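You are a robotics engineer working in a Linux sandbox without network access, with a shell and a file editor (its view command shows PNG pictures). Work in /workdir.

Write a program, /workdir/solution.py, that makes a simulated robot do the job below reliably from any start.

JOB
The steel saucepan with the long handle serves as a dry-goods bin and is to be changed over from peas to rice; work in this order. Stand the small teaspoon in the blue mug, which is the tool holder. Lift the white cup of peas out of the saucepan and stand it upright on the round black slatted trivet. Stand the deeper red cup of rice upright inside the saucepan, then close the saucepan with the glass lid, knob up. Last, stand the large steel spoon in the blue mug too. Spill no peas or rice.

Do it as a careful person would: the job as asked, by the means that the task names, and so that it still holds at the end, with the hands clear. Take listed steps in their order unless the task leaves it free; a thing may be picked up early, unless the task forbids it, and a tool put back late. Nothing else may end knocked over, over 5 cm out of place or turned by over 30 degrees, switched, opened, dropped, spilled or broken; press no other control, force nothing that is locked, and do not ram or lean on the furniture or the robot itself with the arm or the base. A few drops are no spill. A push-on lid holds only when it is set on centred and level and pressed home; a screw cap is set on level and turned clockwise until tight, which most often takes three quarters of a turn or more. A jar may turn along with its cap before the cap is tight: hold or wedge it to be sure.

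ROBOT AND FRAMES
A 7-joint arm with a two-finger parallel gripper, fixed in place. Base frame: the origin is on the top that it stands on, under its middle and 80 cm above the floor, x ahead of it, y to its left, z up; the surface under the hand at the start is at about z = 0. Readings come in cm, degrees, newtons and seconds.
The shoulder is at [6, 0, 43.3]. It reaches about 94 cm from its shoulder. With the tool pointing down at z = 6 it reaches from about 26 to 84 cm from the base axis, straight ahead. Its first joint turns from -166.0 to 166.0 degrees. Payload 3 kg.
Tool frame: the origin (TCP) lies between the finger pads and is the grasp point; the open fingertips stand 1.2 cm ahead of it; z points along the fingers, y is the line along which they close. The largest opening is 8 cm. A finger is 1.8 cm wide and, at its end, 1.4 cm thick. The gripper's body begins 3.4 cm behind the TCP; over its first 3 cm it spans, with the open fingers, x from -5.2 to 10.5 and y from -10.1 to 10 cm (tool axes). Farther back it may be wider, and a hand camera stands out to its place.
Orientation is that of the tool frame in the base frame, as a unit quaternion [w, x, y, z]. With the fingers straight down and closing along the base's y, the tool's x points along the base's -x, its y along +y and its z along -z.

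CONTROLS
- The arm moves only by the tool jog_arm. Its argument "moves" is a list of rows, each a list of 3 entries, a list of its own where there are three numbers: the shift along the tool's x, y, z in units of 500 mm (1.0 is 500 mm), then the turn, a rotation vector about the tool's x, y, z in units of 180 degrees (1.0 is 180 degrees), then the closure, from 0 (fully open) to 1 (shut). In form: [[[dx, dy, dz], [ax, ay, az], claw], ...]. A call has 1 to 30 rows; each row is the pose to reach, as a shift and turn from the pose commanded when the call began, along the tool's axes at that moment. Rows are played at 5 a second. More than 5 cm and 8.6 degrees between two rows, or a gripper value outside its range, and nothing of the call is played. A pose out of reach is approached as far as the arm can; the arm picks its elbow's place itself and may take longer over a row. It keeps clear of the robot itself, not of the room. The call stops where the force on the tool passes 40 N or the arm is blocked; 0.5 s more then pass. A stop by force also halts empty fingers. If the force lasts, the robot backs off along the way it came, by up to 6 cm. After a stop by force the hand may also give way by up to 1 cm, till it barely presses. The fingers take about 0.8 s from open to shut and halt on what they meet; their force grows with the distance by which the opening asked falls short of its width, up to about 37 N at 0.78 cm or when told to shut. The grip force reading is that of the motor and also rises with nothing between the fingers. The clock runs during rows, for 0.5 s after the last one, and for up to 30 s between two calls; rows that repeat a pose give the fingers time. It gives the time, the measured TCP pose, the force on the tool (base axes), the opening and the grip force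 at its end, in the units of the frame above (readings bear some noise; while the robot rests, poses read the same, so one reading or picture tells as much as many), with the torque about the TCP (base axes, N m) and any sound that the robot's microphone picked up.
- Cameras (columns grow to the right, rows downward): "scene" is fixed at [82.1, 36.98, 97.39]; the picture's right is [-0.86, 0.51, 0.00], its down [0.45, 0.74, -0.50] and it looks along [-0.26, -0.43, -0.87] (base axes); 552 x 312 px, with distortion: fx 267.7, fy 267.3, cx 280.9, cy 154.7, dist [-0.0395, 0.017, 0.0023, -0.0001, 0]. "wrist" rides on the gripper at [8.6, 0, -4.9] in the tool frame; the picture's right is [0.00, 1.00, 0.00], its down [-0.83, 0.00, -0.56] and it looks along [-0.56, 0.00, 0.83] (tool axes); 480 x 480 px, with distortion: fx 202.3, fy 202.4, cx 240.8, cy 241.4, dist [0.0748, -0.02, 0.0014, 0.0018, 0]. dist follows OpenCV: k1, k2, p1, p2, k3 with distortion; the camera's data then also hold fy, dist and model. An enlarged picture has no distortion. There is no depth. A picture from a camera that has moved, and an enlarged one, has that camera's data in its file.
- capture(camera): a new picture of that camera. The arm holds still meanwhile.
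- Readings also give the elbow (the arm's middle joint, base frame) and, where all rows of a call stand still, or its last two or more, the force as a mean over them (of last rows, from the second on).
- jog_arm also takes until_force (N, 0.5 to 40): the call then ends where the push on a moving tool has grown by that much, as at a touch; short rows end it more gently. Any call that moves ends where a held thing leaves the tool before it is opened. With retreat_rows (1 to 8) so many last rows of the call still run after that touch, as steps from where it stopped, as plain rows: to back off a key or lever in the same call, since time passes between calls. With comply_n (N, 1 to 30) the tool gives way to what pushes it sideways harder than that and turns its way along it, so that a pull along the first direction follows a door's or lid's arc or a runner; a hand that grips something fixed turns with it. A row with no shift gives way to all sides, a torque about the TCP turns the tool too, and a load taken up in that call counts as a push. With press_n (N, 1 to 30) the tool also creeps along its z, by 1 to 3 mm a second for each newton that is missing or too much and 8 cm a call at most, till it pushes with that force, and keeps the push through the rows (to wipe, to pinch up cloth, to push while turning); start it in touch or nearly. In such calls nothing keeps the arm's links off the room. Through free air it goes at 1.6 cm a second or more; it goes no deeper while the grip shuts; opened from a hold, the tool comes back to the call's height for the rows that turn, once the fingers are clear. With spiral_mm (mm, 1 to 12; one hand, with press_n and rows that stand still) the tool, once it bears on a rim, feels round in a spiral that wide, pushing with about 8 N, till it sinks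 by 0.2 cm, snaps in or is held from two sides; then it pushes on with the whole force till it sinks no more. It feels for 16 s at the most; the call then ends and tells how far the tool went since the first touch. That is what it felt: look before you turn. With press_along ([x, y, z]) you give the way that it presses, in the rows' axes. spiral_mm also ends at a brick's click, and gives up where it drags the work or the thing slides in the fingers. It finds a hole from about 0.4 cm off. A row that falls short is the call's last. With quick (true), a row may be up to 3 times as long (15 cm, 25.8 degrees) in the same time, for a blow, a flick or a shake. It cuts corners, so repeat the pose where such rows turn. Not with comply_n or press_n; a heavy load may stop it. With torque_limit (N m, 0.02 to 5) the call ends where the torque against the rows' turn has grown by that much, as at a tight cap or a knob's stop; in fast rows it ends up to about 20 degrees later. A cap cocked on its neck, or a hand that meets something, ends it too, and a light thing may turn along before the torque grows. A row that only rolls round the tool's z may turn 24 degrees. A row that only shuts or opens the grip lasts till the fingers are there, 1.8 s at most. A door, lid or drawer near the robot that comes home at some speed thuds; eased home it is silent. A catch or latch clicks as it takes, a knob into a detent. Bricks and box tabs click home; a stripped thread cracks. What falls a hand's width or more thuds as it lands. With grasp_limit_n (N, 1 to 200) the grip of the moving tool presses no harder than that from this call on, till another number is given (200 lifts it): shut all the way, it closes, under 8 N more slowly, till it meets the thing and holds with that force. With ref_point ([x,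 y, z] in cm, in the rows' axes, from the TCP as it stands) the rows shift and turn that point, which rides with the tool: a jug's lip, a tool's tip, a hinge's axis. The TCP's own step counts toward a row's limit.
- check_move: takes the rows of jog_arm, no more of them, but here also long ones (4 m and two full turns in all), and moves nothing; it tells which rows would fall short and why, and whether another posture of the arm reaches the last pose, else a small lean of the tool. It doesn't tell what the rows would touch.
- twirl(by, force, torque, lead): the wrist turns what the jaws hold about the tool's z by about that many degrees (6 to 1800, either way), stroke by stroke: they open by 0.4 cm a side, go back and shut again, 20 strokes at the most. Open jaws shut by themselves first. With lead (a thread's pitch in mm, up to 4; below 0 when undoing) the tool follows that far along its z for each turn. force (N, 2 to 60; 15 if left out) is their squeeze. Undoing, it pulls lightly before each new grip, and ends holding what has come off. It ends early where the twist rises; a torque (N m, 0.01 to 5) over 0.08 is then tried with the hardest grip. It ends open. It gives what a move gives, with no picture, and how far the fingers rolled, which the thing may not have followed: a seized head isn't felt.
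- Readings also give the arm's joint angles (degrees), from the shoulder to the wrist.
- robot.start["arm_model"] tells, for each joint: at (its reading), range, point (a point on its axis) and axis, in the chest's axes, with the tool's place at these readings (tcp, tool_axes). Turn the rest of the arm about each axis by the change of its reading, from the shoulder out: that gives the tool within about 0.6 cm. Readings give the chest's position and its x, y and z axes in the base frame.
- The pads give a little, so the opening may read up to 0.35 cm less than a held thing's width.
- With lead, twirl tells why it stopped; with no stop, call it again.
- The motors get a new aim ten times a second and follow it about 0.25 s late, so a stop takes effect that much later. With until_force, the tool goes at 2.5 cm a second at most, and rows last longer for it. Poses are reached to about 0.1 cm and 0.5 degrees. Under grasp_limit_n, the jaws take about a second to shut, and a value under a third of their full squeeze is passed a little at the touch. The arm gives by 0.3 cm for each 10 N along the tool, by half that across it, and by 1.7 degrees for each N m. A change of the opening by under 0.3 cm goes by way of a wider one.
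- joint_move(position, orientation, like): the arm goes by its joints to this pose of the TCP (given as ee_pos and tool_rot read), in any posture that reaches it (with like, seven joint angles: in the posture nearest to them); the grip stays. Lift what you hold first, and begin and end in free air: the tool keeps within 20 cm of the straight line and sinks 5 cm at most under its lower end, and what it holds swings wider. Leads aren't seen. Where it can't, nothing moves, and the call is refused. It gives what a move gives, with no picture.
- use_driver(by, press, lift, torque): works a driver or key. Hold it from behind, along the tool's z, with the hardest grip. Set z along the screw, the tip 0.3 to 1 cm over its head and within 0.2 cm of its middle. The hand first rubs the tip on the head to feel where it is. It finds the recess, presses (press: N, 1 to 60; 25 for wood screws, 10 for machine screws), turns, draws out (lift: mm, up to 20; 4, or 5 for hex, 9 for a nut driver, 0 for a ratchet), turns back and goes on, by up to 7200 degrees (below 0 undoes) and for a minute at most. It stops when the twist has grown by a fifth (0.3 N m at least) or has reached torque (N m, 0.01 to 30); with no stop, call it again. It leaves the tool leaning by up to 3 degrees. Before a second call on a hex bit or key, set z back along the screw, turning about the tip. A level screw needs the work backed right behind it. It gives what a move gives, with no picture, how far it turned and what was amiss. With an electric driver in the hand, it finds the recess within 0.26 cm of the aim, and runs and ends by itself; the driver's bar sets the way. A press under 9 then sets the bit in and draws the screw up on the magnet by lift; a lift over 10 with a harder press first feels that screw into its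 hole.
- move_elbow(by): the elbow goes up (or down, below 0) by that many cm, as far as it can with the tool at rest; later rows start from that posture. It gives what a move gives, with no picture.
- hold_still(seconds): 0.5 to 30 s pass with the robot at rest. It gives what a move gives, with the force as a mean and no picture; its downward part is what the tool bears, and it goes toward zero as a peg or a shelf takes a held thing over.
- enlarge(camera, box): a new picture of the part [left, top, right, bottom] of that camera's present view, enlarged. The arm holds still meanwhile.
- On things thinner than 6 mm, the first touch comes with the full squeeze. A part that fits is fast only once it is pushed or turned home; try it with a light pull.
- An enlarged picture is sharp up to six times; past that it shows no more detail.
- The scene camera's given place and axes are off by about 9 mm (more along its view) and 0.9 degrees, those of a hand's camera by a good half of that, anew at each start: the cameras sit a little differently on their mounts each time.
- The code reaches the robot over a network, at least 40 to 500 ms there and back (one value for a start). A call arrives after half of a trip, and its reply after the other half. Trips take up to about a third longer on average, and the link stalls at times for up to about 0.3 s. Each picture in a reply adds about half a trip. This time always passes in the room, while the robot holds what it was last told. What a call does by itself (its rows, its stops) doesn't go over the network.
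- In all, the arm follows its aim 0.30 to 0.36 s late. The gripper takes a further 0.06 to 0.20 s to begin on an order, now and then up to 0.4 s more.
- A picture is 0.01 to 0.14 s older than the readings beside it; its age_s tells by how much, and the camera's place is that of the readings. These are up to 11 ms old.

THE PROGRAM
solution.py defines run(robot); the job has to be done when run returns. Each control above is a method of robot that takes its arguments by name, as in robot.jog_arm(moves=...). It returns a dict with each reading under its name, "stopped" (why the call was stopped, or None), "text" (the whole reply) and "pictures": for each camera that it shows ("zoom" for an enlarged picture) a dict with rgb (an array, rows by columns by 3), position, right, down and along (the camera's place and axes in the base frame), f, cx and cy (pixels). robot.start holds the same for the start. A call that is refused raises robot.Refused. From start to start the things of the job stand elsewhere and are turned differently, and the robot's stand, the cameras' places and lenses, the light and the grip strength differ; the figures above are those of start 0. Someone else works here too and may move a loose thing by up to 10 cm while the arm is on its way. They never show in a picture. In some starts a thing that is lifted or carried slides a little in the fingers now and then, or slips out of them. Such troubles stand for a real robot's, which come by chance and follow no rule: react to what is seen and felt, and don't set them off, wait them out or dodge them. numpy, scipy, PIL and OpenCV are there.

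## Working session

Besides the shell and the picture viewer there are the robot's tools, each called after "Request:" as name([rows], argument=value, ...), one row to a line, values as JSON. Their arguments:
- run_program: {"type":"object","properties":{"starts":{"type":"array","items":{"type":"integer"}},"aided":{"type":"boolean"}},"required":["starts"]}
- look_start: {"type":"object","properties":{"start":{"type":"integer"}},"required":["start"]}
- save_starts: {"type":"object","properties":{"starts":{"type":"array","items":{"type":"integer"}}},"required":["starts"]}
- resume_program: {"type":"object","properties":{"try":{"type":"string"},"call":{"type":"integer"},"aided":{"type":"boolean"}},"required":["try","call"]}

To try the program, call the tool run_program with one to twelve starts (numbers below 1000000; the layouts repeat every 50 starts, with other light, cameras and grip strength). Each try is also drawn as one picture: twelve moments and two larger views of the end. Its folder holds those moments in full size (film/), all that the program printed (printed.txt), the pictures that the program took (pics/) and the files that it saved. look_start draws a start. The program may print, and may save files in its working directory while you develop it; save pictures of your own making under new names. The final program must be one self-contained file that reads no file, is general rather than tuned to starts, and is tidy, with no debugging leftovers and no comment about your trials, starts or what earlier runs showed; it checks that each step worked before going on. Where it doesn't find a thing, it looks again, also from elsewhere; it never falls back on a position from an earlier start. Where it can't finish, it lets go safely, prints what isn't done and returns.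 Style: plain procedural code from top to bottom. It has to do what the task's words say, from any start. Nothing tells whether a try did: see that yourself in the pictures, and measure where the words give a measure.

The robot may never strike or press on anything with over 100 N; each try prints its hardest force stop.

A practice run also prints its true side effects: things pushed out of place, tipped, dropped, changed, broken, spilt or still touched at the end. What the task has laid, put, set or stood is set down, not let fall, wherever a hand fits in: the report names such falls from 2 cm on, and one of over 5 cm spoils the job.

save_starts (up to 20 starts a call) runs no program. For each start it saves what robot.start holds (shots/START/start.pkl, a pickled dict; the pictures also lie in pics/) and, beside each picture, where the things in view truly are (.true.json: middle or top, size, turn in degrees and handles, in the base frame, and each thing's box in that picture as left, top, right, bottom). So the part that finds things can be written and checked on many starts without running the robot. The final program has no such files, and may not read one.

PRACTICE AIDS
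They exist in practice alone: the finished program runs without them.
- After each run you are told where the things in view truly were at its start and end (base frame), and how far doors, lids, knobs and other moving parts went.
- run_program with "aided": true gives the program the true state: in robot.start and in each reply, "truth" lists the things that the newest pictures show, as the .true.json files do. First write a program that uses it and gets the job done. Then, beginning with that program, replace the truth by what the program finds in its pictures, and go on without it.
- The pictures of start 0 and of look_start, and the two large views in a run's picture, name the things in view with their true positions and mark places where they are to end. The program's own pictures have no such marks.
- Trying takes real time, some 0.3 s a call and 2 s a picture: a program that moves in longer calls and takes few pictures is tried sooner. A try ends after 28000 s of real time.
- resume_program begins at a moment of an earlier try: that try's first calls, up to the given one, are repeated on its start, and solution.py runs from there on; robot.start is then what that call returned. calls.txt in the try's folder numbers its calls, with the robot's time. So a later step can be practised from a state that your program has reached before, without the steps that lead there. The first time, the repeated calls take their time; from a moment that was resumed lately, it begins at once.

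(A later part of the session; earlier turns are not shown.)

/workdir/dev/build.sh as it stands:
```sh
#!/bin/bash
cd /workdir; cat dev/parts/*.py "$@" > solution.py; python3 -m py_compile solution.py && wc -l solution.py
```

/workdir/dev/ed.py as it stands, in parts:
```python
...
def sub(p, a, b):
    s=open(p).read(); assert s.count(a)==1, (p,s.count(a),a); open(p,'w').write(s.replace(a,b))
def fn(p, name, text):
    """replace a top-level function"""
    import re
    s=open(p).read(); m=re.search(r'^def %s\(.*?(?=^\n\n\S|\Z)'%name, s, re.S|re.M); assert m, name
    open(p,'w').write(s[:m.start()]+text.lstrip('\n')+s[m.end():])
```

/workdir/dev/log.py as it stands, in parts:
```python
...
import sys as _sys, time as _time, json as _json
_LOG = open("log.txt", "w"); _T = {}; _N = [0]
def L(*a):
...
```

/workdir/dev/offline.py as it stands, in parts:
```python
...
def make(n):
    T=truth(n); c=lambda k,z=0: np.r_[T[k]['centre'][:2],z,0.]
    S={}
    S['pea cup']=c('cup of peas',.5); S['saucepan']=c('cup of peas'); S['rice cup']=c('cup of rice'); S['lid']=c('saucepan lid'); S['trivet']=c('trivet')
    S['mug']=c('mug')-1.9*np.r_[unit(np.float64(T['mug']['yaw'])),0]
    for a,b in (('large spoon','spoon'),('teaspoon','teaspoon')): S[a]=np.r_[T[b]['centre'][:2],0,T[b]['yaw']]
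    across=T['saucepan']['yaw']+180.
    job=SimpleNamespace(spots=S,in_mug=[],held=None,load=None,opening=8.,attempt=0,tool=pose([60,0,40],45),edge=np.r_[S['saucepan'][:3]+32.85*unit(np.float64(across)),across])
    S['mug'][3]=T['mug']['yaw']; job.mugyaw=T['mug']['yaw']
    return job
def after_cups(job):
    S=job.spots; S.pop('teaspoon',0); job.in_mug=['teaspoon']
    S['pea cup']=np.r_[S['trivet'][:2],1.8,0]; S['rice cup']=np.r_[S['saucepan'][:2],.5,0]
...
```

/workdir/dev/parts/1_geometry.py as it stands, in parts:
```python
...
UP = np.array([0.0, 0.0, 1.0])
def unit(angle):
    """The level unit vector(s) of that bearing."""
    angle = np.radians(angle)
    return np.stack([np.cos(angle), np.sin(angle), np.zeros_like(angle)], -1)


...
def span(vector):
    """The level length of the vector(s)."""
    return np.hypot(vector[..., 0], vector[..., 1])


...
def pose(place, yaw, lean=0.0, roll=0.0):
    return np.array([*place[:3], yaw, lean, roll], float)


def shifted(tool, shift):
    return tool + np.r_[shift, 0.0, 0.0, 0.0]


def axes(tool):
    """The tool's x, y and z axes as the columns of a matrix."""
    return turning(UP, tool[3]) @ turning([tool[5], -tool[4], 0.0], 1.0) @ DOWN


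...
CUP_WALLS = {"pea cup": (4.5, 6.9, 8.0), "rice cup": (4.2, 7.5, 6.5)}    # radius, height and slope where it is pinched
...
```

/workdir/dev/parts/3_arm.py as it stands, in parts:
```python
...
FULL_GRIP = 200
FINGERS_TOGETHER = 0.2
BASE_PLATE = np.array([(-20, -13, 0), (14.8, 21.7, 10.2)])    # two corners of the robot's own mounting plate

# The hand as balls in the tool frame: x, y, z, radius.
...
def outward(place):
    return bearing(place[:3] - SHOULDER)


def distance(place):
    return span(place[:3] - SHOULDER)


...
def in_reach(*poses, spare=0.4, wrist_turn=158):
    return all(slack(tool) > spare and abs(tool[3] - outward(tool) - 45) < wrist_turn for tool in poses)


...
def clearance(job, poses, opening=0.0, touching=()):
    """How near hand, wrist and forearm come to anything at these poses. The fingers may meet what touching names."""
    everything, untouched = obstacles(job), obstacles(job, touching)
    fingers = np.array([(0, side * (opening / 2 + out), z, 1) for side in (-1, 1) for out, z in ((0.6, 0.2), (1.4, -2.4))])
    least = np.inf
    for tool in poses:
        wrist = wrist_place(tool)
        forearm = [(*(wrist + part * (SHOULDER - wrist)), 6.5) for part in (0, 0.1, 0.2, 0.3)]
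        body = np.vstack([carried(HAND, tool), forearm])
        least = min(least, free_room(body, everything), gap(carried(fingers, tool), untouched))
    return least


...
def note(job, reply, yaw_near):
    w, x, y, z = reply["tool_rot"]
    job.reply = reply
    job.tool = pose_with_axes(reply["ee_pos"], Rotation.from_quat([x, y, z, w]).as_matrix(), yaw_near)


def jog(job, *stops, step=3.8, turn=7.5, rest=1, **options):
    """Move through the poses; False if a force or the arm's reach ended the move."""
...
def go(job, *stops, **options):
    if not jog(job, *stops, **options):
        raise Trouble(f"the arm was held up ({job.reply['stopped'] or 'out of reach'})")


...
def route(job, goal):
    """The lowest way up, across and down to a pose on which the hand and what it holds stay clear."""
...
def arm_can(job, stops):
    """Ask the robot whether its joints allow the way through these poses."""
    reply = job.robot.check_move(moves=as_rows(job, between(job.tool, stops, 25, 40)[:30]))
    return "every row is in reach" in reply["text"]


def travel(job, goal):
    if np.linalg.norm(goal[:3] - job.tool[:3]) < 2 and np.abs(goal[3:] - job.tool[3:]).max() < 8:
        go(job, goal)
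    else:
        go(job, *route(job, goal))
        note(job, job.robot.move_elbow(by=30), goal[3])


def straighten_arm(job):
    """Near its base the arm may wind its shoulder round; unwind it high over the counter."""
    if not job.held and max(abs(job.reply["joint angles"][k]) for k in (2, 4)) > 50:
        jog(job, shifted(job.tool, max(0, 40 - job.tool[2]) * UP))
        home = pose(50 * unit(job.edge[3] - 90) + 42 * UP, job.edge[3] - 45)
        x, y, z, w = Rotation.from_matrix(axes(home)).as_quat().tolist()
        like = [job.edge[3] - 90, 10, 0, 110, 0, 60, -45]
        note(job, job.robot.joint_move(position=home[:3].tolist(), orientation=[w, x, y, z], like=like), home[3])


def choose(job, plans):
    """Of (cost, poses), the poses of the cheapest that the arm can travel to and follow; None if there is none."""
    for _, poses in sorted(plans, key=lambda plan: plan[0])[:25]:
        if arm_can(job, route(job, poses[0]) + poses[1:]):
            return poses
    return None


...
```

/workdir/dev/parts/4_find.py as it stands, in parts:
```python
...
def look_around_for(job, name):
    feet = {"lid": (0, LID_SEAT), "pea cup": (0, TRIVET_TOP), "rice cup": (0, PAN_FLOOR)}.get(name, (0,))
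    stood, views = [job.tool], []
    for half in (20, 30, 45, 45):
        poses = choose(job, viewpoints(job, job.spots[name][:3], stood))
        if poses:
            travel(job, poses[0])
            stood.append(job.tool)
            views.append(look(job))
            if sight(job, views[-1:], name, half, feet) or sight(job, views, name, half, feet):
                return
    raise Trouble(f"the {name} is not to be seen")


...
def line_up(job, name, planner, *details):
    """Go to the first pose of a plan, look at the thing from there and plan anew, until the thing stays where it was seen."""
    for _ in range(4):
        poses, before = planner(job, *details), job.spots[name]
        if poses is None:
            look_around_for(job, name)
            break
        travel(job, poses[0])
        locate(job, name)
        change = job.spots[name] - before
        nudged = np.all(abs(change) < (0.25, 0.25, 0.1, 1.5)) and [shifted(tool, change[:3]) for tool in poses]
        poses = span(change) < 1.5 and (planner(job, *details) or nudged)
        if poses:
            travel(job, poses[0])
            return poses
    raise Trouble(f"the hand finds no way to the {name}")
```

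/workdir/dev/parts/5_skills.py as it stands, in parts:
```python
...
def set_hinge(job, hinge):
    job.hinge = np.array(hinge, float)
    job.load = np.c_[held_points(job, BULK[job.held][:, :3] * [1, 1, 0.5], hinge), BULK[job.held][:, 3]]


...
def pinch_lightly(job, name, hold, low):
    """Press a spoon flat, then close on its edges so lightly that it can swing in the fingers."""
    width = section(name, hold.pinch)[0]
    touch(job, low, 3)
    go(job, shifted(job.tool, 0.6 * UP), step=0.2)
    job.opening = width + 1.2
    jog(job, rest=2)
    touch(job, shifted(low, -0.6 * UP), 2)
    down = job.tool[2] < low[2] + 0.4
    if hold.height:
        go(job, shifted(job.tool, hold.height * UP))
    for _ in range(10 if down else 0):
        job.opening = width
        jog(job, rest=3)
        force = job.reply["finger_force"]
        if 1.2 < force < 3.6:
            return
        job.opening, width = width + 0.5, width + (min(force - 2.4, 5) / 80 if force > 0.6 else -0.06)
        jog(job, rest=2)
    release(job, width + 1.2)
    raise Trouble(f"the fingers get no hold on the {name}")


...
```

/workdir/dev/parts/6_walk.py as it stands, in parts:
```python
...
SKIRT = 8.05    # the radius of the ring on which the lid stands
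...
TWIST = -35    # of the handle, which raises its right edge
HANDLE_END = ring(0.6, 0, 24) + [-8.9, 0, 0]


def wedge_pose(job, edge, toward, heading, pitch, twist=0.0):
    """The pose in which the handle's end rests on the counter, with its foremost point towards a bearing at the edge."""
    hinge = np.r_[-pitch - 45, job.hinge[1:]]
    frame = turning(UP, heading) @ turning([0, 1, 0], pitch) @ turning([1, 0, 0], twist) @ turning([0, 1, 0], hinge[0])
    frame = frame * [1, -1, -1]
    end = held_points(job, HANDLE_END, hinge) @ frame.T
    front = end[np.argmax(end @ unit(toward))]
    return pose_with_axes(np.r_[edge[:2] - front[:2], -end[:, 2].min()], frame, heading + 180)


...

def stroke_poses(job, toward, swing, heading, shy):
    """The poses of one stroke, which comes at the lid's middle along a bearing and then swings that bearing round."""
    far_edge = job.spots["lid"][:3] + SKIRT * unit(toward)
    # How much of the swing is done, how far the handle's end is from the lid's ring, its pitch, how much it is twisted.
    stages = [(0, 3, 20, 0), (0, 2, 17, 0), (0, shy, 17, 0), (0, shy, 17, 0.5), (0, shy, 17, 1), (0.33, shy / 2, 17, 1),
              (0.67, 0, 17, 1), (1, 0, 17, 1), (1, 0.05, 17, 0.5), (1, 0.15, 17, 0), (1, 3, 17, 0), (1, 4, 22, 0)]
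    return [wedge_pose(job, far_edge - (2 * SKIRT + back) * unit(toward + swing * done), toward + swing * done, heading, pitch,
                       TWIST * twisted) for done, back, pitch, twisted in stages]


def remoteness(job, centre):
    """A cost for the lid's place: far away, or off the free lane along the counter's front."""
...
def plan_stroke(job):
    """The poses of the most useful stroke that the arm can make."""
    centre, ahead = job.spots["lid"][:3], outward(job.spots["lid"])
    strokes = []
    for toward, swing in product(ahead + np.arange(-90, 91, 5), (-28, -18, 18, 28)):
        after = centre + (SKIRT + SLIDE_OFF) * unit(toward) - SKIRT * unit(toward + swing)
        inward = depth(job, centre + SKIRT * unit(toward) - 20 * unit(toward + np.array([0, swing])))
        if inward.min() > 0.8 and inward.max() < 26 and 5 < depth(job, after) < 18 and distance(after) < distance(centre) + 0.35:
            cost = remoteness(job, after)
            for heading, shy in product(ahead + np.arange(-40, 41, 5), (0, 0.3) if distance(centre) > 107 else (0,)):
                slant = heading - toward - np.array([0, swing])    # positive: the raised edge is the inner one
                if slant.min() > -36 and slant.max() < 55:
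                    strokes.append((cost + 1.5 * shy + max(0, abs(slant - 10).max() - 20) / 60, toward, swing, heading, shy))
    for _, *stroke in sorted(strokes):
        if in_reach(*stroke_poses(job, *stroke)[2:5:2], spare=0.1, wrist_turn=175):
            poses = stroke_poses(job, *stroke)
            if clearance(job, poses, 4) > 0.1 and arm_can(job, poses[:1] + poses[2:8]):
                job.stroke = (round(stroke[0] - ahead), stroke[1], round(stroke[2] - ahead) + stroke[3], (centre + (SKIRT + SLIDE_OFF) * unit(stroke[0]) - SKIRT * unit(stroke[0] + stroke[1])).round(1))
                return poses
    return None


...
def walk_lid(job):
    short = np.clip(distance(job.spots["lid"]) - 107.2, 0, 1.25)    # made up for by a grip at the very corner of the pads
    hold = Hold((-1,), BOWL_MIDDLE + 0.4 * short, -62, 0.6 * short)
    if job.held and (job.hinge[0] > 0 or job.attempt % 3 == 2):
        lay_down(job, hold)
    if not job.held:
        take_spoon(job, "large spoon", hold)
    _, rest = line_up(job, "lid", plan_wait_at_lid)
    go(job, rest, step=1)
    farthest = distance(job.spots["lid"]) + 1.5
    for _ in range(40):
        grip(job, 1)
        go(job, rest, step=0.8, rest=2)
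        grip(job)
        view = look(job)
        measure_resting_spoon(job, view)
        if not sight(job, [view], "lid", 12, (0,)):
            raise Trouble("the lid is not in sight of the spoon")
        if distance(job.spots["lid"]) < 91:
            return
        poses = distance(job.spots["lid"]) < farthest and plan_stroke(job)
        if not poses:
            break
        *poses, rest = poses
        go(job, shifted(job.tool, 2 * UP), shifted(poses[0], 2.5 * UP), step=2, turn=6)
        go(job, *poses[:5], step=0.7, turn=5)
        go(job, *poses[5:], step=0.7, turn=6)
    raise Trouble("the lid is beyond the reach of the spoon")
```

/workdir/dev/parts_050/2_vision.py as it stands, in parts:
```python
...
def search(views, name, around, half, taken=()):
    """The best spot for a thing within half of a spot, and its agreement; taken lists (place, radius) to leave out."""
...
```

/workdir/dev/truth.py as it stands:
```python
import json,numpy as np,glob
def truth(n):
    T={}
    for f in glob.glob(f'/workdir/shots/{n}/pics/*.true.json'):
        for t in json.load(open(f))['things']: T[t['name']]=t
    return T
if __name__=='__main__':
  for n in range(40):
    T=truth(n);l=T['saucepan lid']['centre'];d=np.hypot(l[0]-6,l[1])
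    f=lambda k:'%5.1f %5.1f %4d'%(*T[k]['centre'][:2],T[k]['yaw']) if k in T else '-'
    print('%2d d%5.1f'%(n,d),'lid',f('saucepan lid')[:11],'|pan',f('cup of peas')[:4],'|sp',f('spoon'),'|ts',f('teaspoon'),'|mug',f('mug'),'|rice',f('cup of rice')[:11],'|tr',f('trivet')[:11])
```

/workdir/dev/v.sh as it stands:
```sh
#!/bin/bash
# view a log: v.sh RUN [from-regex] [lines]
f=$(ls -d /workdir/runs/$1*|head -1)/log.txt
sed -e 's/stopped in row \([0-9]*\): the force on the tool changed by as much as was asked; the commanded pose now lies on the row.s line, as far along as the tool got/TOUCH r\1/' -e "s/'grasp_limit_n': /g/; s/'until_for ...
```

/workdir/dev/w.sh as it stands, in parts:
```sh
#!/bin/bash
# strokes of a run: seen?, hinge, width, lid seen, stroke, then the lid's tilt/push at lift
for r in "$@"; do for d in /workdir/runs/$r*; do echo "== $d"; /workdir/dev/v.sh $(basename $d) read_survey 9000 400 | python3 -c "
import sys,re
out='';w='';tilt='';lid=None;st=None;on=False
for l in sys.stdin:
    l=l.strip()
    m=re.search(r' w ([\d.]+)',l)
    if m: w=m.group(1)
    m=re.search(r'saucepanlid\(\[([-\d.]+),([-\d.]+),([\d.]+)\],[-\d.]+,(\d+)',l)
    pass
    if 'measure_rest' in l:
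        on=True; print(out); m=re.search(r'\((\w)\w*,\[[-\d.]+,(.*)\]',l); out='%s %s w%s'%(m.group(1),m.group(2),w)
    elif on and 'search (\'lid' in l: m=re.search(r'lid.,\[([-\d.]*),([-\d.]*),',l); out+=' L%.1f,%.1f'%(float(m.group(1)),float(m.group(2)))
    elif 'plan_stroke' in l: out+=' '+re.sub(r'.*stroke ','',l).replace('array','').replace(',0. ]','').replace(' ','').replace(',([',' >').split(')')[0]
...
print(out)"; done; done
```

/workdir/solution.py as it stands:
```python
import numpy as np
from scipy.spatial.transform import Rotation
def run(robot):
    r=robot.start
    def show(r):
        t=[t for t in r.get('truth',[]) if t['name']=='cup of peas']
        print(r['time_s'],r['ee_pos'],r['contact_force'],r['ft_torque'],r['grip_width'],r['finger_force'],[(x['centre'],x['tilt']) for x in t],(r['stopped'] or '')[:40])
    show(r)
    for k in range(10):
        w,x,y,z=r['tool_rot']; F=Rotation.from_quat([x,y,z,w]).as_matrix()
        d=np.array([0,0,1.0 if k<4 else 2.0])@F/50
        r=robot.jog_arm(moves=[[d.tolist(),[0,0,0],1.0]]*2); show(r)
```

```bash
cd /workdir; dev/w.sh 056_start5 | cut -c1-230 | head -40;  dev/v.sh 056_start5 read_survey 9000 300 | grep -B2 "blocked" | cut -c1-250
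```

```text
== /workdir/runs/056_start5

T 17.25,0.82 w3.87 L115.2,2.7 (20,-18,5 >115.2,5.4,0.]
T 17.23,0.56 w3.86 L115.0,5.2 (-25,18,0 >114.9,2.6,0.]
T 17.29,0.37 w3.89 L114.8,2.9 (30,-18,0 >114.3,5.5,0.]
   !230 walk_lid<fetch_lid [90.04,2.72,5.34] F [-0.7,0.1,0.6] w 0.01 stopped in row 20: the held thing left the tool saucepanlid([114.3,5.4,2.9],36.0,0) spoon([96.8,2.7,0.9],-175.0,17) L114.3,5.3 L114.3,5.3
T 17.31,-1.0 w3.85 L114.3,5.3 (-35,28,0 >113.5,1.3,0.]
T 17.34,-0.68 w3.85 L113.5,1.6 (30,-28,-5 >112.8,5.6,0.]
T 17.34,-0.62 w3.87 L112.8,5.4 (-40,28,-10 >111.6,1.5,0.]
   !392 walk_lid<fetch_lid [86.85,5.41,5.32] F [-0.6,0.1,0.4] w 0.02 stopped in row 7: the held thing left the tool spoon([94.1,3.9,0.9],176.0,4)
   !457 take_spoon<walk_lid [69.7,3.2,14.38] F [-1.0,0.8,1.7] w 3.83 stopped in row 20: the held thing left the tool spoon([73.4,3.2,0.9],175.0,4) L111.5,1.8 L111.6,1.8
T 16.08,-1.18 w3.86 L111.5,1.8 (-50,28,0 >109.6,-1.8,0.]
T 15.63,-1.0 w3.87 L109.9,-1.5 (25,-28,-5 >109.6,2.6,0.]
   !661 walk_lid<fetch_lid [86.34,-4.26,5.95] F [0.0,-0.3,-1.3] w 3.86 stopped in row 8: the arm was blocked spoon([92.2,-4.9,3.7],173.0,18) L109.9,-1.4
T 15.85,-1.06 w3.84 L109.9,-1.4 (25,-28,-5 >109.6,2.6,0.]
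   !676 walk_lid<fetch_lid [86.39,-4.22,5.81] F [-0.1,0.4,-0.6] w 3.84 stopped in row 9: the arm was blocked (forearm on something outside) spoon([92.3,-4.9,3.6],173.0,17) L109.9,-1.4
T 15.89,-0.94 w3.86 L109.9,-1.5 (25,-28,-5 >109.6,2.6,0.]
   !691 walk_lid<fetch_lid [86.34,-4.23,5.8] F [-0.5,1.1,0.0] w 3.86 stopped in row 8: the arm was blocked cupofrice([66.9,-19.2,4.8],163.0,0) spoon([92.3,-4.9,3.6],174.0,17)
 * plan_stroke (25,-28,-5,array([109.6, 2.6, 0. ])) 3.1s
660 walk_lid<fetch_lid [85.84,-4.72,9.04] F [-0.3,-1.3,-0.6] w 3.86 spoon([91.5,-5.4,6.4],174.0,22)
661 walk_lid<fetch_lid [86.34,-4.26,5.95] F [0.0,-0.3,-1.3] w 3.86 stopped in row 8: the arm was blocked; the commanded pose is now the measured one spoon([92.2,-4.9,3.7],173.0,18)
--
 * plan_stroke (25,-28,-5,array([109.6, 2.6, 0. ])) 2.6s
675 walk_lid<fetch_lid [85.55,-4.5,8.83] F [0.3,0.1,-1.0] w 3.84 spoon([91.2,-5.2,6.1],173.0,23)
676 walk_lid<fetch_lid [86.39,-4.22,5.81] F [-0.1,0.4,-0.6] w 3.84 stopped in row 9: the arm was blocked (forearm on something outside); the commanded pose is now the measured one spoon([92.3,-4.9,3.6],173.0,17)
--
 * plan_stroke (25,-28,-5,array([109.6, 2.6, 0. ])) 2.9s
690 walk_lid<fetch_lid [85.54,-4.62,8.98] F [-0.4,-0.3,-0.8] w 3.86 spoon([91.3,-5.3,6.3],173.0,22)
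691 walk_lid<fetch_lid [86.34,-4.23,5.8] F [-0.5,1.1,0.0] w 3.86 stopped in row 8: the arm was blocked; the commanded pose is now the measured one cupofrice([66.9,-19.2,4.8],163.0,0) spoon([92.3,-4.9,3.6],174.0,17)
```

```bash
cd /workdir; cp -r dev/parts dev/parts_056; python3 - <<'E'
import sys; sys.path.insert(0,'dev'); from ed import *
sub(F,'''        nudged = np.all(abs(change) < (0.25, 0.25, 0.1, 1.5)) and [shifted(tool, change[:3]) for tool in poses]
        poses = span(change) < 1.5 and (planner(job, *details) or nudged)
''','''        nudged = [(0, [shifted(tool, change[:3]) for tool in poses])] if np.all(abs(change) < (0.25, 0.25, 0.1, 1.5)) else []
        poses = span(change) < 1.5 and (planner(job, *details) or choose(job, nudged))
''')
fn(A,'straighten_arm','''def straighten_arm(job):
    """Near its base the arm may fold up or wind its shoulder round; unwind it high over the counter."""
    joints = job.reply["joint angles"]
    if not job.held and (max(abs(joints[2]), abs(joints[4])) > 50 or joints[3] > 168):
        jog(job, shifted(job.tool, max(0, 40 - job.tool[2]) * UP + max(0, 42 - distance(job.tool)) * unit(outward(job.tool))))
        home = pose(50 * unit(job.edge[3] - 90) + 42 * UP, job.edge[3] - 45)
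        x, y, z, w = Rotation.from_matrix(axes(home)).as_quat().tolist()
        like = [job.edge[3] - 90, 10, 0, 110, 0, 60, -45]
        note(job, job.robot.joint_move(position=home[:3].tolist(), orientation=[w, x, y, z], like=like), home[3])
''')
sub(F,'''    for half in (20, 30, 45, 45):
        poses = choose''','''    for half in (20, 30, 45, 45):
        straighten_arm(job)
        poses = choose''')
sub(A,'''        go(job, *route(job, goal))
''','''        go(job, *route(job, goal), **(GENTLY if job.held in CUP_WALLS else {}))
''')
sub(A,'''FINGERS_TOGETHER = 0.2
''','''FINGERS_TOGETHER = 0.2
GENTLY = dict(step=1.2, turn=4)    # the pace for a filled cup
''')
sub(S,'''        job.opening, width = width + 0.5, width''','''        job.opening, width = width + 1, width''')
# walking with a steeper hand
sub(W,'''def wedge_pose(job, edge, toward, heading, pitch, twist=0.0):''','''def wedge_pose(job, edge, toward, heading, pitch, lean=45.0, twist=0.0):''')
sub(W,'''np.r_[-pitch - 45, job.hinge[1:]]''','''np.r_[-pitch - lean, job.hinge[1:]]''')
fn(W,'stroke_poses','''def stroke_poses(job, toward, swing, heading, lean, shy):
    """The poses of one stroke, which comes at the lid's middle along a bearing and then swings that bearing round."""
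    far_edge = job.spots["lid"][:3] + SKIRT * unit(toward)
    # How much of the swing is done, how far the handle's end is from the lid's ring, its pitch, how much it is twisted.
    stages = [(0, 3, 20, 0), (0, 2, 17, 0), (0, shy, 17, 0), (0, shy, 17, 0.5), (0, shy, 17, 1), (0.33, shy / 2, 17, 1),
              (0.67, 0, 17, 1), (1, 0, 17, 1), (1, 0.05, 17, 0.5), (1, 0.15, 17, 0), (1, 3, 17, 0)]
    return [wedge_pose(job, far_edge - (2 * SKIRT + back) * unit(toward + swing * done), toward + swing * done, heading, pitch,
                       lean, TWIST * twisted) for done, back, pitch, twisted in stages]
''')
E
grep -n "" dev/ed.py | head -30
```

```text
1:G,V,A,F,S,W,R=['/workdir/dev/parts/'+n for n in ('1_geometry.py','2_vision.py','3_arm.py','4_find.py','5_skills.py','6_walk.py','7_run.py')]
2:def sub(p, a, b):
3:    s=open(p).read(); assert s.count(a)==1, (p,s.count(a),a); open(p,'w').write(s.replace(a,b))
4:def fn(p, name, text):
5:    """replace a top-level function"""
6:    import re
7:    s=open(p).read(); m=re.search(r'^def %s\(.*?(?=^\n\n\S|\Z)'%name, s, re.S|re.M); assert m, name
8:    open(p,'w').write(s[:m.start()]+text.lstrip('\n')+s[m.end():])
```

```bash
cd /workdir; python3 - <<'E'
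import sys; sys.path.insert(0,'dev'); from ed import *
sub(W,'''              (0.67, 0, 17, 1), (1, 0, 17, 1), (1, 0.05, 17, 0.5), (1, 0.15, 17, 0), (1, 3, 17, 0)]
    return [wedge_pose(job, far_edge - (2 * SKIRT + back) * unit(toward + swing * done), toward + swing * done, heading, pitch,
                       lean, TWIST * twisted) for done, back, pitch, twisted in stages]
''','''              (0.67, 0, 17, 1), (1, 0, 17, 1), (1, 0.05, 17, 0.5), (1, 0.15, 17, 0), (1, 3, 17, 0), (1, 4, 22, 0)]
    for done, back, pitch, twisted in stages:
        way = toward + swing * done
        yield wedge_pose(job, far_edge - (2 * SKIRT + back) * unit(way), way, heading, pitch,
                         lean if back < 4 else LOOKING_LEAN, TWIST * twisted)
''')
sub(W,'lean=45.0, twist=0.0','lean=LOOKING_LEAN, twist=0.0')
sub(W,'''HANDLE_END = ''','''LOOKING_LEAN = 45    # of the hand, at which its camera sees both the handle's end and the lid
HANDLE_END = ''')
s=open(W).read()
a=s.index('                    strokes.append(('); b=s.index('    return None\n',a)
s=s[:a]+'''                    strokes += [(cost + 1.5 * shy + max(0, abs(slant - 10).max() - 20) / 60 + lean / 60, toward, swing, heading, lean, shy)
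                                for lean in (25, 35, 45)]
    for _, *stroke in sorted(strokes):
        if all(in_reach(tool, spare=0.1, wrist_turn=175) for tool in stroke_poses(job, *stroke)):
            poses = list(stroke_poses(job, *stroke))
            if clearance(job, poses, 4) > 0.1 and arm_can(job, poses[:1] + poses[2:8]):
                job.stroke = (round(stroke[0] - ahead), stroke[1], round(stroke[2] - ahead) + stroke[4], stroke[3], (centre + (SKIRT + SLIDE_OFF) * unit(stroke[0]) - SKIRT * unit(stroke[0] + stroke[1])).round(1))
                return poses
'''+s[b:]
open(W,'w').write(s)
sub(W,'''        go(job, shifted(job.tool, 2 * UP), shifted(poses[0], 2.5 * UP), step=2, turn=6)
''','''        leaning = pose(job.tool, job.tool[3], poses[0][4])
        go(job, leaning, shifted(leaning, 2 * UP), shifted(poses[0], 2.5 * UP), step=2, turn=6)
''')
sub(A,'''        forearm = [(*(wrist + part * (SHOULDER - wrist)), 6.5) for part in (0, 0.1, 0.2, 0.3)]
''','''        forearm = [(*(wrist + part * (SHOULDER - wrist) + aside * unit(outward(wrist) - 90)), 5.5)
                   for part, aside in product((0, 0.1, 0.2, 0.3), (0, 4, 8))]
''')
sub('dev/log.py','''            ch = []
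''','''            ch = []
            if 'joint angles' in r and name != 'capture': print(_json.dumps([_N[0], '<'.join(chain[:2]), r['ee_pos'], r['tool_rot'], r['joint angles'], r['elbow']]), file=_J, flush=True)
''')
sub('dev/log.py','''_LOG = open("log.txt", "w");''','''_LOG = open("log.txt", "w"); _J = open("joints.txt", "w");''')
E
cat > /tmp/a.py <<'E'
import sys,time; sys.path.insert(0,'/workdir/dev')
from offline import *
for n in (25,22,4,12,14,5):
    job=make(n); after_cups(job); job.held='large spoon'; job.side=-1; set_hinge(job,[-67,15.9+0.4*(n in(14,5))+.9*(n==5),0])
    print(n,end=': '); t=time.time()
    for k in range(30):
        if distance(job.spots['lid'])<91: break
        p=plan_stroke(job)
        if not p: print('X',end=''); break
        print(job.stroke[:4],end=' '); job.spots['lid'][:3]=job.stroke[4]
    print(k,round(time.time()-t))
E
python3 /tmp/a.py | sed 's/np.float64//g; s/np.int64//g; s/, /,/g'
```

```text
25: (40,-28,10,25) (-50,28,-10,35) (-65,28,-15,45) (25,-28,-10,25) (-70,28,-20,45) (-75,28,-25,45) (25,-28,-10,25) (-80,28,-30,35) 8 9
22: (-60,28,-10,35) (-70,28,-20,45) (25,-28,-10,25) (-75,28,-25,45) (-75,18,-30,35) 5 9
4: (-55,28,-10,25) (-70,28,-20,45) (15,-18,-15,25) (-75,28,-25,45) (-80,18,-30,35) 5 11
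12: (-50,28,0,45) (30,-28,-5,25) (-45,28,-5,25) (-65,28,-15,45) (15,-18,-15,25) (-70,28,-20,45) (-75,18,-25,45) X7 22
14: (-30,18,0,45) (30,-28,5,35) (-40,28,0,45) (20,-18,-10,25) (-50,28,0,45) (-55,28,-5,35) (15,-18,-20,25) (-65,28,-15,45) (15,-18,-15,25) (-70,28,-20,45) (20,-28,-15,25) (-75,28,-25,45) (25,-28,-10,25) (-70,28,-25,25) 14 38
5: (20,-18,0,35) (-20,18,5,35) (20,-18,0,35) (-20,18,5,35) (20,-18,0,35) (-20,18,5,35) (20,-18,0,35) (-20,18,5,35) (20,-18,0,35) (-20,18,5,35) (20,-18,0,35) (-20,18,5,35) (20,-18,0,35) (-20,18,5,35) (20,-18,0,35) (-20,18,5,35) (20,-18,0,35) (-20,18,5,35) (20,-18,0,35) (-20,18,5,35) (20,-18,0,35) (-20,18,5,35) (20,-18,0,35) (-20,18,5,35) (20,-18,0,35) (-20,18,5,35) (20,-18,0,35) (-20,18,5,35) (20,-18,0,35) (-20,18,5,35) 29 40
```

```bash
cd /workdir; dev/build.sh dev/log.py
```

```text
1300 solution.py
```

Request:
run_program(starts=[25,14,21,18], aided=true)

```text
start 25: the program ran to its end; ended at 696 s after 326 calls; force stops 1, the hardest at 40 N; side effects: none; picture: runs/058_start25/film.png
truly, at the start (base frame, cm): teaspoon middle [64.8, 53.9, 0.7], turned 61.0 degrees; mug middle [67.3, 36.1, 4.8], turned -134.0 degrees; cup of peas middle [53.7, 26.9, 4.3], turned -135.0 degrees; trivet middle [21.7, 29.2, 0.9], turned 33.0 degrees; cup of rice middle [38.2, 19.8, 4.3], turned -135.0 degrees; saucepan middle [59.6, 21.0, 4.9], turned -45.0 degrees; saucepan lid middle [76.4, 76.9, 2.9], turned 119.0 degrees; spoon middle [39.0, 42.4, 0.9], turned 140.0 degrees; quail egg middle [44.1, -16.2, 18.5], turned 14.0 degrees; quail egg middle [41.0, -16.7, 18.1], turned 13.0 degrees; quail egg middle [44.3, -20.5, 20.0], turned 70.0 degrees; aluminium pot middle [40.0, -18.7, 18.4], turned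 -135.0 degrees; quail egg middle [45.9, -19.1, 18.0], turned -6.0 degrees; quail egg middle [43.0, -18.8, 17.5], turned -105.0 degrees; quail egg middle [41.9, -21.1, 19.0], turned -66.0 degrees; quail egg middle [39.8, -19.5, 17.7], turned 74.0 degrees
truly, at the end (base frame, cm): teaspoon middle [66.1, 36.0, 7.4], turned 31.0 degrees; mug middle [67.3, 36.1, 4.8], turned -134.0 degrees; cup of peas middle [21.7, 29.3, 5.6], turned -135.0 degrees; trivet middle [21.7, 29.2, 0.9], turned 33.0 degrees; cup of rice middle [53.8, 26.8, 4.8], turned -137.0 degrees; saucepan middle [59.9, 20.6, 4.9], turned -46.0 degrees; saucepan lid middle [54.0, 26.4, 12.0], turned 166.0 degrees; spoon middle [71.6, 39.5, 9.2], turned -152.0 degrees; mortar middle [79.9, 26.2, 4.3], turned -135.0 degrees; garlic bulb middle [77.1, 47.4, 4.4], turned -115.0 degrees; carrot middle [91.2, 47.4, 3.4], turned -127.0 degrees; wooden board middle [87.0, 51.6, 0.9], turned -133.0 degrees; peeled quail egg middle [93.4, 32.2, 1.7], turned 45.0 degrees; steel bowl middle [82.7, 9.2, 4.3], turned -135.0 degrees; peeled quail egg middle [95.8, 29.8, 1.7], turned 28.0 degrees; peeled quail egg middle [96.5, 35.3, 1.7], turned -117.0 degrees
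truly, parts that move: left burner knob turns from 0 (shut) to 160 (open) degrees: 0 at the start, 0 to 0 on the way, 0 at the end; left pot cupboard door turns from 0 (shut) to 108 (open) degrees: 0 at the start, 0 to 0 on the way, 0 at the end
Trouble: the arm was held up (stopped in row 4: the force on the tool passed its limit at 40 N (the readings are from after the stop); the commanded pose is now the measured one).

start 14: the program ran to its end; ended at 1357 s after 649 calls; force stops 1, the hardest at 40 N; side effects: none; picture: runs/058_start14/film.png
truly, at the start (base frame, cm): teaspoon middle [82.1, 0.0, 0.7], turned -79.0 degrees; mug middle [92.3, -25.1, 4.8], turned -92.0 degrees; cup of peas middle [77.0, -19.0, 4.3], turned 180.0 degrees; trivet middle [40.1, 2.4, 0.9], turned -8.0 degrees; cup of rice middle [59.5, -21.8, 4.3], turned 30.0 degrees; saucepan middle [77.0, -27.4, 4.9], turned -90.0 degrees; saucepan lid middle [114.0, 3.3, 2.9], turned 135.0 degrees; spoon middle [69.3, 4.2, 0.9], turned -125.0 degrees; skimmer middle [26.3, -38.5, 24.2], turned 149.0 degrees; quail egg middle [32.8, -46.3, 20.3], turned -171.0 degrees; aluminium pot middle [35.0, -41.5, 18.4], turned 180.0 degrees; quail egg middle [32.1, -44.4, 18.3], turned 93.0 degrees; quail egg middle [34.6, -44.6, 19.0], turned -111.0 degrees; quail egg middle [34.4, -41.9, 17.7], turned 29.0 degrees; quail egg middle [37.2, -40.8, 18.1], turned -32.0 degrees; quail egg middle [36.8, -45.9, 20.0], turned 25.0 degrees
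truly, at the end (base frame, cm): teaspoon middle [89.8, -22.6, 7.4], turned -17.0 degrees; mug middle [92.3, -25.1, 4.8], turned -92.0 degrees; cup of peas middle [40.1, 2.6, 5.6], turned 177.0 degrees; trivet middle [40.1, 2.4, 0.9], turned -8.0 degrees; cup of rice middle [77.1, -19.1, 4.8], turned 29.0 degrees; saucepan middle [77.1, -27.6, 4.9], turned -91.0 degrees; saucepan lid middle [77.4, -19.5, 12.0], turned -132.0 degrees; spoon middle [89.9, -22.6, 9.6], turned -15.0 degrees; mortar middle [95.0, -38.0, 4.3], turned 180.0 degrees; garlic bulb middle [108.0, -21.0, 4.4], turned -160.0 degrees; carrot middle [118.0, -31.0, 3.4], turned -172.0 degrees; steel bowl middle [85.0, -52.0, 4.3], turned 180.0 degrees; peeled quail egg middle [108.8, -43.4, 1.7], turned 0.0 degrees; wooden board middle [118.0, -25.0, 0.9], turned -178.0 degrees; peeled quail egg middle [108.8, -46.8, 1.7], turned -17.0 degrees; peeled quail egg middle [113.2, -43.3, 1.7], turned -162.0 degrees
truly, parts that move: left burner knob turns from 0 (shut) to 160 (open) degrees: 0 at the start, 0 to 0 on the way, 0 at the end; right pot cupboard door turns from 0 (shut) to 108 (open) degrees: 0 at the start, 0 to 0 on the way, 0 at the end; top counter unit drawer slides from 0 (shut) to 475 (open) mm: 0 at the start, 0 to 0 on the way, 0 at the end; second counter unit drawer slides from 0 (shut) to 475 (open) mm: 0 at the start, 0 to 0 on the way, 0 at the end; left pot cupboard door turns from 0 (shut) to 108 (open) degrees: 0 at the start, 0 to 0 on the way, 0 at the end
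Trouble: the fingers get no hold on the teaspoon.
Trouble: the fingers get no hold on the large spoon.
Trouble: the large spoon slipped out of the fingers.
Trouble: the fingers get no hold on the large spoon.
Trouble: the fingers get no hold on the large spoon.
Trouble: the arm was held up (stopped in row 8: the force on the tool passed its limit at 40 N (the readings are from after the stop); the commanded pose is now the measured one).

start 21: the program ran to its end; ended at 442 s after 226 calls; force stops 0; side effects: none; picture: runs/058_start21/film.png
truly, at the start (base frame, cm): teaspoon middle [69.0, 3.0, 0.7], turned 180.0 degrees; mug middle [72.3, -16.6, 4.8], turned 98.0 degrees; cup of peas middle [57.0, -19.0, 4.3], turned 180.0 degrees; trivet middle [34.9, 3.7, 0.9], turned 96.0 degrees; cup of rice middle [40.4, -16.1, 4.3], turned -43.0 degrees; saucepan middle [57.0, -27.3, 4.9], turned -90.0 degrees; saucepan lid middle [93.8, 3.6, 2.9], turned 144.0 degrees; spoon middle [64.3, 9.8, 0.9], turned 176.0 degrees; aluminium pot middle [15.0, -41.5, 18.4], turned 180.0 degrees; quail egg middle [16.8, -45.9, 20.0], turned 25.0 degrees; left burner knob middle [15.0, -18.9, 5.1], turned to 0.0 degrees (shut 0.0, open 160.0); skimmer middle [6.3, -38.5, 24.2], turned 149.0 degrees; quail egg middle [12.8, -46.3, 20.3], turned -171.0 degrees
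truly, at the end (base frame, cm): teaspoon middle [70.0, -17.8, 7.3], turned -16.0 degrees; mug middle [72.3, -16.6, 4.8], turned 98.0 degrees; cup of peas middle [34.8, 3.4, 5.6], turned -149.0 degrees; trivet middle [34.9, 3.7, 0.9], turned 96.0 degrees; cup of rice middle [57.0, -19.1, 4.8], turned -28.0 degrees; saucepan middle [57.0, -27.3, 4.9], turned -90.0 degrees; saucepan lid middle [56.8, -19.1, 12.0], turned 143.0 degrees; spoon middle [70.2, -17.6, 9.5], turned -16.0 degrees; garlic bulb middle [88.0, -21.0, 4.4], turned -160.0 degrees; mortar middle [75.0, -38.0, 4.3], turned 180.0 degrees; carrot middle [98.0, -31.0, 3.4], turned -172.0 degrees; wooden board middle [98.0, -25.0, 0.9], turned -178.0 degrees; peeled quail egg middle [88.8, -43.3, 1.7], turned 0.0 degrees; steel bowl middle [65.0, -52.0, 4.3], turned 180.0 degrees; peeled quail egg middle [88.8, -46.8, 1.7], turned -17.0 degrees; peeled quail egg middle [93.2, -43.3, 1.7], turned -162.0 degrees
truly, parts that move: left burner knob turns from 0 (shut) to 160 (open) degrees: 0 at the start, 0 to 0 on the way, 0 at the end; left pot cupboard door turns from 0 (shut) to 108 (open) degrees: 0 at the start, 0 to 0 on the way, 0 at the end; right pot cupboard door turns from 0 (shut) to 108 (open) degrees: 0 at the start, 0 to 0 on the way, 0 at the end; top counter unit drawer slides from 0 (shut) to 475 (open) mm: 0 at the start, 0 to 0 on the way, 0 at the end
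Trouble: the fingers get no hold on the teaspoon.

start 18: the program ran to its end; ended at 633 s after 325 calls; force stops 0; side effects: none; picture: runs/058_start18/film.png
truly, at the start (base frame, cm): teaspoon middle [78.6, 8.7, 0.7], turned -167.0 degrees; mug middle [85.0, -22.8, 4.8], turned -90.0 degrees; cup of peas middle [67.0, -19.0, 4.3], turned 180.0 degrees; trivet middle [29.4, 4.8, 0.9], turned -137.0 degrees; cup of rice middle [51.0, -13.0, 4.3], turned 180.0 degrees; saucepan middle [67.0, -27.4, 4.9], turned -90.0 degrees; saucepan lid middle [104.8, 4.8, 2.9], turned 101.0 degrees; spoon middle [70.4, -2.6, 0.9], turned -21.0 degrees; left burner knob middle [25.0, -18.9, 5.1], turned to 0.0 degrees (shut 0.0, open 160.0); aluminium pot middle [25.0, -41.5, 18.4], turned 180.0 degrees; skimmer middle [16.3, -38.5, 24.2], turned 149.0 degrees; quail egg middle [26.8, -45.9, 20.0], turned 25.0 degrees; quail egg middle [24.6, -44.6, 19.0], turned -111.0 degrees
truly, at the end (base frame, cm): teaspoon middle [82.3, -20.4, 7.4], turned -16.0 degrees; mug middle [85.0, -22.8, 4.8], turned -90.0 degrees; cup of peas middle [29.3, 4.8, 5.6], turned 163.0 degrees; trivet middle [29.4, 4.8, 0.9], turned -137.0 degrees; cup of rice middle [67.0, -19.0, 4.8], turned 180.0 degrees; saucepan middle [67.0, -27.4, 4.9], turned -90.0 degrees; saucepan lid middle [66.9, -19.1, 12.0], turned 177.0 degrees; spoon middle [82.7, -20.4, 9.5], turned -15.0 degrees; garlic bulb middle [98.0, -21.0, 4.4], turned -160.0 degrees; mortar middle [85.0, -38.0, 4.3], turned 180.0 degrees; carrot middle [108.0, -31.0, 3.4], turned -172.0 degrees; wooden board middle [108.0, -25.0, 0.9], turned -178.0 degrees; peeled quail egg middle [98.8, -43.3, 1.7],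 turned 0.0 degrees; steel bowl middle [75.0, -52.0, 4.3], turned 180.0 degrees; peeled quail egg middle [98.8, -46.8, 1.7], turned -17.0 degrees; peeled quail egg middle [103.2, -43.3, 1.7], turned -162.0 degrees
truly, parts that move: left burner knob turns from 0 (shut) to 160 (open) degrees: 0 at the start, 0 to 0 on the way, 0 at the end; left pot cupboard door turns from 0 (shut) to 108 (open) degrees: 0 at the start, 0 to 0 on the way, 0 at the end; right pot cupboard door turns from 0 (shut) to 108 (open) degrees: 0 at the start, 0 to 0 on the way, 0 at the end; top counter unit drawer slides from 0 (shut) to 475 (open) mm: 0 at the start, 0 to 0 on the way, 0 at the end
```

```bash
cd /workdir; for r in 058_start21 058_start14 058_start18 058_start25; do echo == $r; dev/v.sh $r read_survey 9000 300 | python3 -c "
import sys,re
out=''
for l in sys.stdin:
    if re.match(r'\d+ pinch_lightly<take',l):
        m=re.search(r' w ([\d.]+) (f[\d.]+)?',l); out+=m.group(1)+(m.group(2) or '')+('!' if 'left the' in l else '')+' '
    elif out and not 'touch<pinch' in l: print(out); out=''
"; done; for r in 058_start25 058_start14; do dev/v.sh $r read_survey 9000 330 | grep -B4 -A1 "its limit"; grep -n "saucepan(\[" runs/$r/log.txt | tail -n +2 | cut -c1-250; done
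```

```text
== 058_start21
0.25 2.04 0.89 1.9 0.84f1.2 1.85 0.89 1.79 0.83f3.6 1.71 0.82f3.7 1.8 0.8f3.9 1.82 0.84f0.9 1.86 0.81f3.6 1.84 0.9 1.81 0.78f3.9 1.72 
0.2 2.12 0.88f1.7 
0.14 2.44 1.23 2.21 1.16f1.4 
== 058_start14
0.1 2.09 0.86f0.7 1.85 0.94 1.94 0.87f0.8 1.86 0.82f4.2 1.83 0.85f0.9 1.87 0.83f4.1 1.8 0.87f1.1 1.82 0.84f4.1 1.83 0.87f0.8 1.87 0.8f4.8 1.83 
0.17 2.11 0.96 1.84 0.92 1.84 0.8f5.9 1.81 0.85f1.6 
0.14 2.45 1.21 2.23 1.17f1.2 2.17 1.18f0.7 2.19 1.13f3.0 
0.12 5.15 5.15 3.96 4.96 3.91f3.9 4.83 3.94 4.93 3.92f3.8 4.81 3.91f4.3 4.84 3.92f4.6 4.83 3.93 4.93 3.92f4.2 4.86 3.92f4.1 4.82 4.19! 4.93 
0.1 5.11 5.11 3.92 4.95 3.94f3.5 
0.17 5.14 3.95f0.7 4.94 3.93 4.92 3.93f3.6 4.84 3.94f4.6 4.86 3.93 4.91 3.94f4.2 4.85 3.93f4.5 4.82 4.57! 4.93 3.94f4.3 4.84 3.92f4.0 4.82 
0.2 5.11 3.95f0.6 4.92 3.92f3.8 4.84 3.99f0.8 4.95 3.94f3.9 4.86 3.95 4.92 3.94f5.3 4.81 3.96f4.3 4.81 3.94 4.98 3.92f5.1 4.82 3.94f4.8 4.84 
0.19 5.14 3.96 4.97 3.93f3.3 
0.27 2.39 1.17f0.5 2.19 1.17 2.21 1.11f2.3 
== 058_start18
0.19 2.08 0.95 1.88 0.93 1.87 0.84f2.1 
0.23 2.4 1.2 2.21 1.17f1.1 2.15 1.18f0.8 2.16 1.16f1.9 
0.22 5.19 3.97 4.98 3.96f1.2 4.82 3.93f2.0 
0.13 2.4 1.22 2.23 1.16f0.9 2.16 1.18 2.17 1.16f1.6 
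== 058_start25
0.11 2.13 0.88 1.87 0.83f2.7 
0.21 5.16 3.97 4.96 3.93f2.1 
0.12 2.44 1.23 2.24 1.17f0.9 2.15 1.16 2.15 1.15f1.7 
140 walk_lid<fetch_lid [68.07,56.82,5.43] F [0.5,-1.0,0.4] w 3.89 f28.0 saucepanlid([76.4,77.1,3.0],120.0,0) spoon([71.7,61.8,3.5],-125.0,41)
141 walk_lid<fetch_lid [60.41,58.27,5.51] F [-0.1,0.0,0.0] w 3.89 f27.3 saucepanlid([72.6,78.3,2.9],91.0,0) spoon([63.9,63.3,3.5],-125.0,22)
142 walk_lid<fetch_lid [59.45,55.53,5.77] F [0.5,0.1,-0.1] w 3.89 f27.4 spoon([63.0,60.6,3.7],-125.0,17)
143 grip<walk_lid {g1} [59.37,55.49,5.73] F [-0.5,-0.7,-0.1] w 3.92 f3.1 spoon([62.8,60.5,3.6],-125.0,18)
144 walk_lid<fetch_lid [59.37,55.0,6.29] F [-0.2,-0.4,0.2] w 3.92 f3.4 stopped in row 4: the force on the tool passed its limit at 40 N (the readings are from after the stop); the commanded pose is now the measured one cupofrice([53.8,26.8,4.8],-137.0,0) saucepan([59.9,20.6,4.9],-46.0,0) spoon([62.8,59.9,4.0],-125.0,20)
145 back_off [59.38,55.06,12.29] F [0.9,0.6,-0.1] w 3.92 f3.0 spoon([61.8,58.7,7.7],-124.0,46)
171:144 walk_lid<fetch_lid  [59.37, 55.0, 6.29] F [-0.2, -0.4, 0.2] w 3.92 f3.4  stopped in row 4: the force on the tool passed its limit at 40 N (the readings are from after the stop); the commanded pose is now the measured one   cupofrice([53.8,26.
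 * measure_resting_spoon (True,[-65.88,15.79,-0.81]) 0.0s
 * search ('lid',[97.85,-3.99,0.0,0.0],0.73) 0.1s
 * plan_stroke (25,-28,-10,25,array([97.7, 0.1, 0. ])) 3.6s
556 walk_lid<fetch_lid [73.77,-5.42,9.01] F [0.1,0.1,-0.8] w 3.87 spoon([79.4,-6.8,6.1],167.0,23)
557 walk_lid<fetch_lid [74.19,-4.56,5.94] F [-1.2,-0.1,-1.2] w 3.87 stopped in row 8: the force on the tool passed its limit at 40 N (the readings are from after the stop); the commanded pose is now the measured one saucepan([77.1,-27.6,4.9],-91.0,0) spoon([80.0,-6.0,3.5],166.0,18)
558 back_off [74.38,-4.79,11.84] F [0.0,-0.1,0.2] w 3.83 spoon([80.2,-6.3,9.5],166.0,18)
641:557 walk_lid<fetch_lid  [74.19, -4.56, 5.94] F [-1.2, -0.1, -1.2] w 3.87   stopped in row 8: the force on the tool passed its limit at 40 N (the readings are from after the stop); the commanded pose is now the measured one   saucepan([77.1,-27.6,
```

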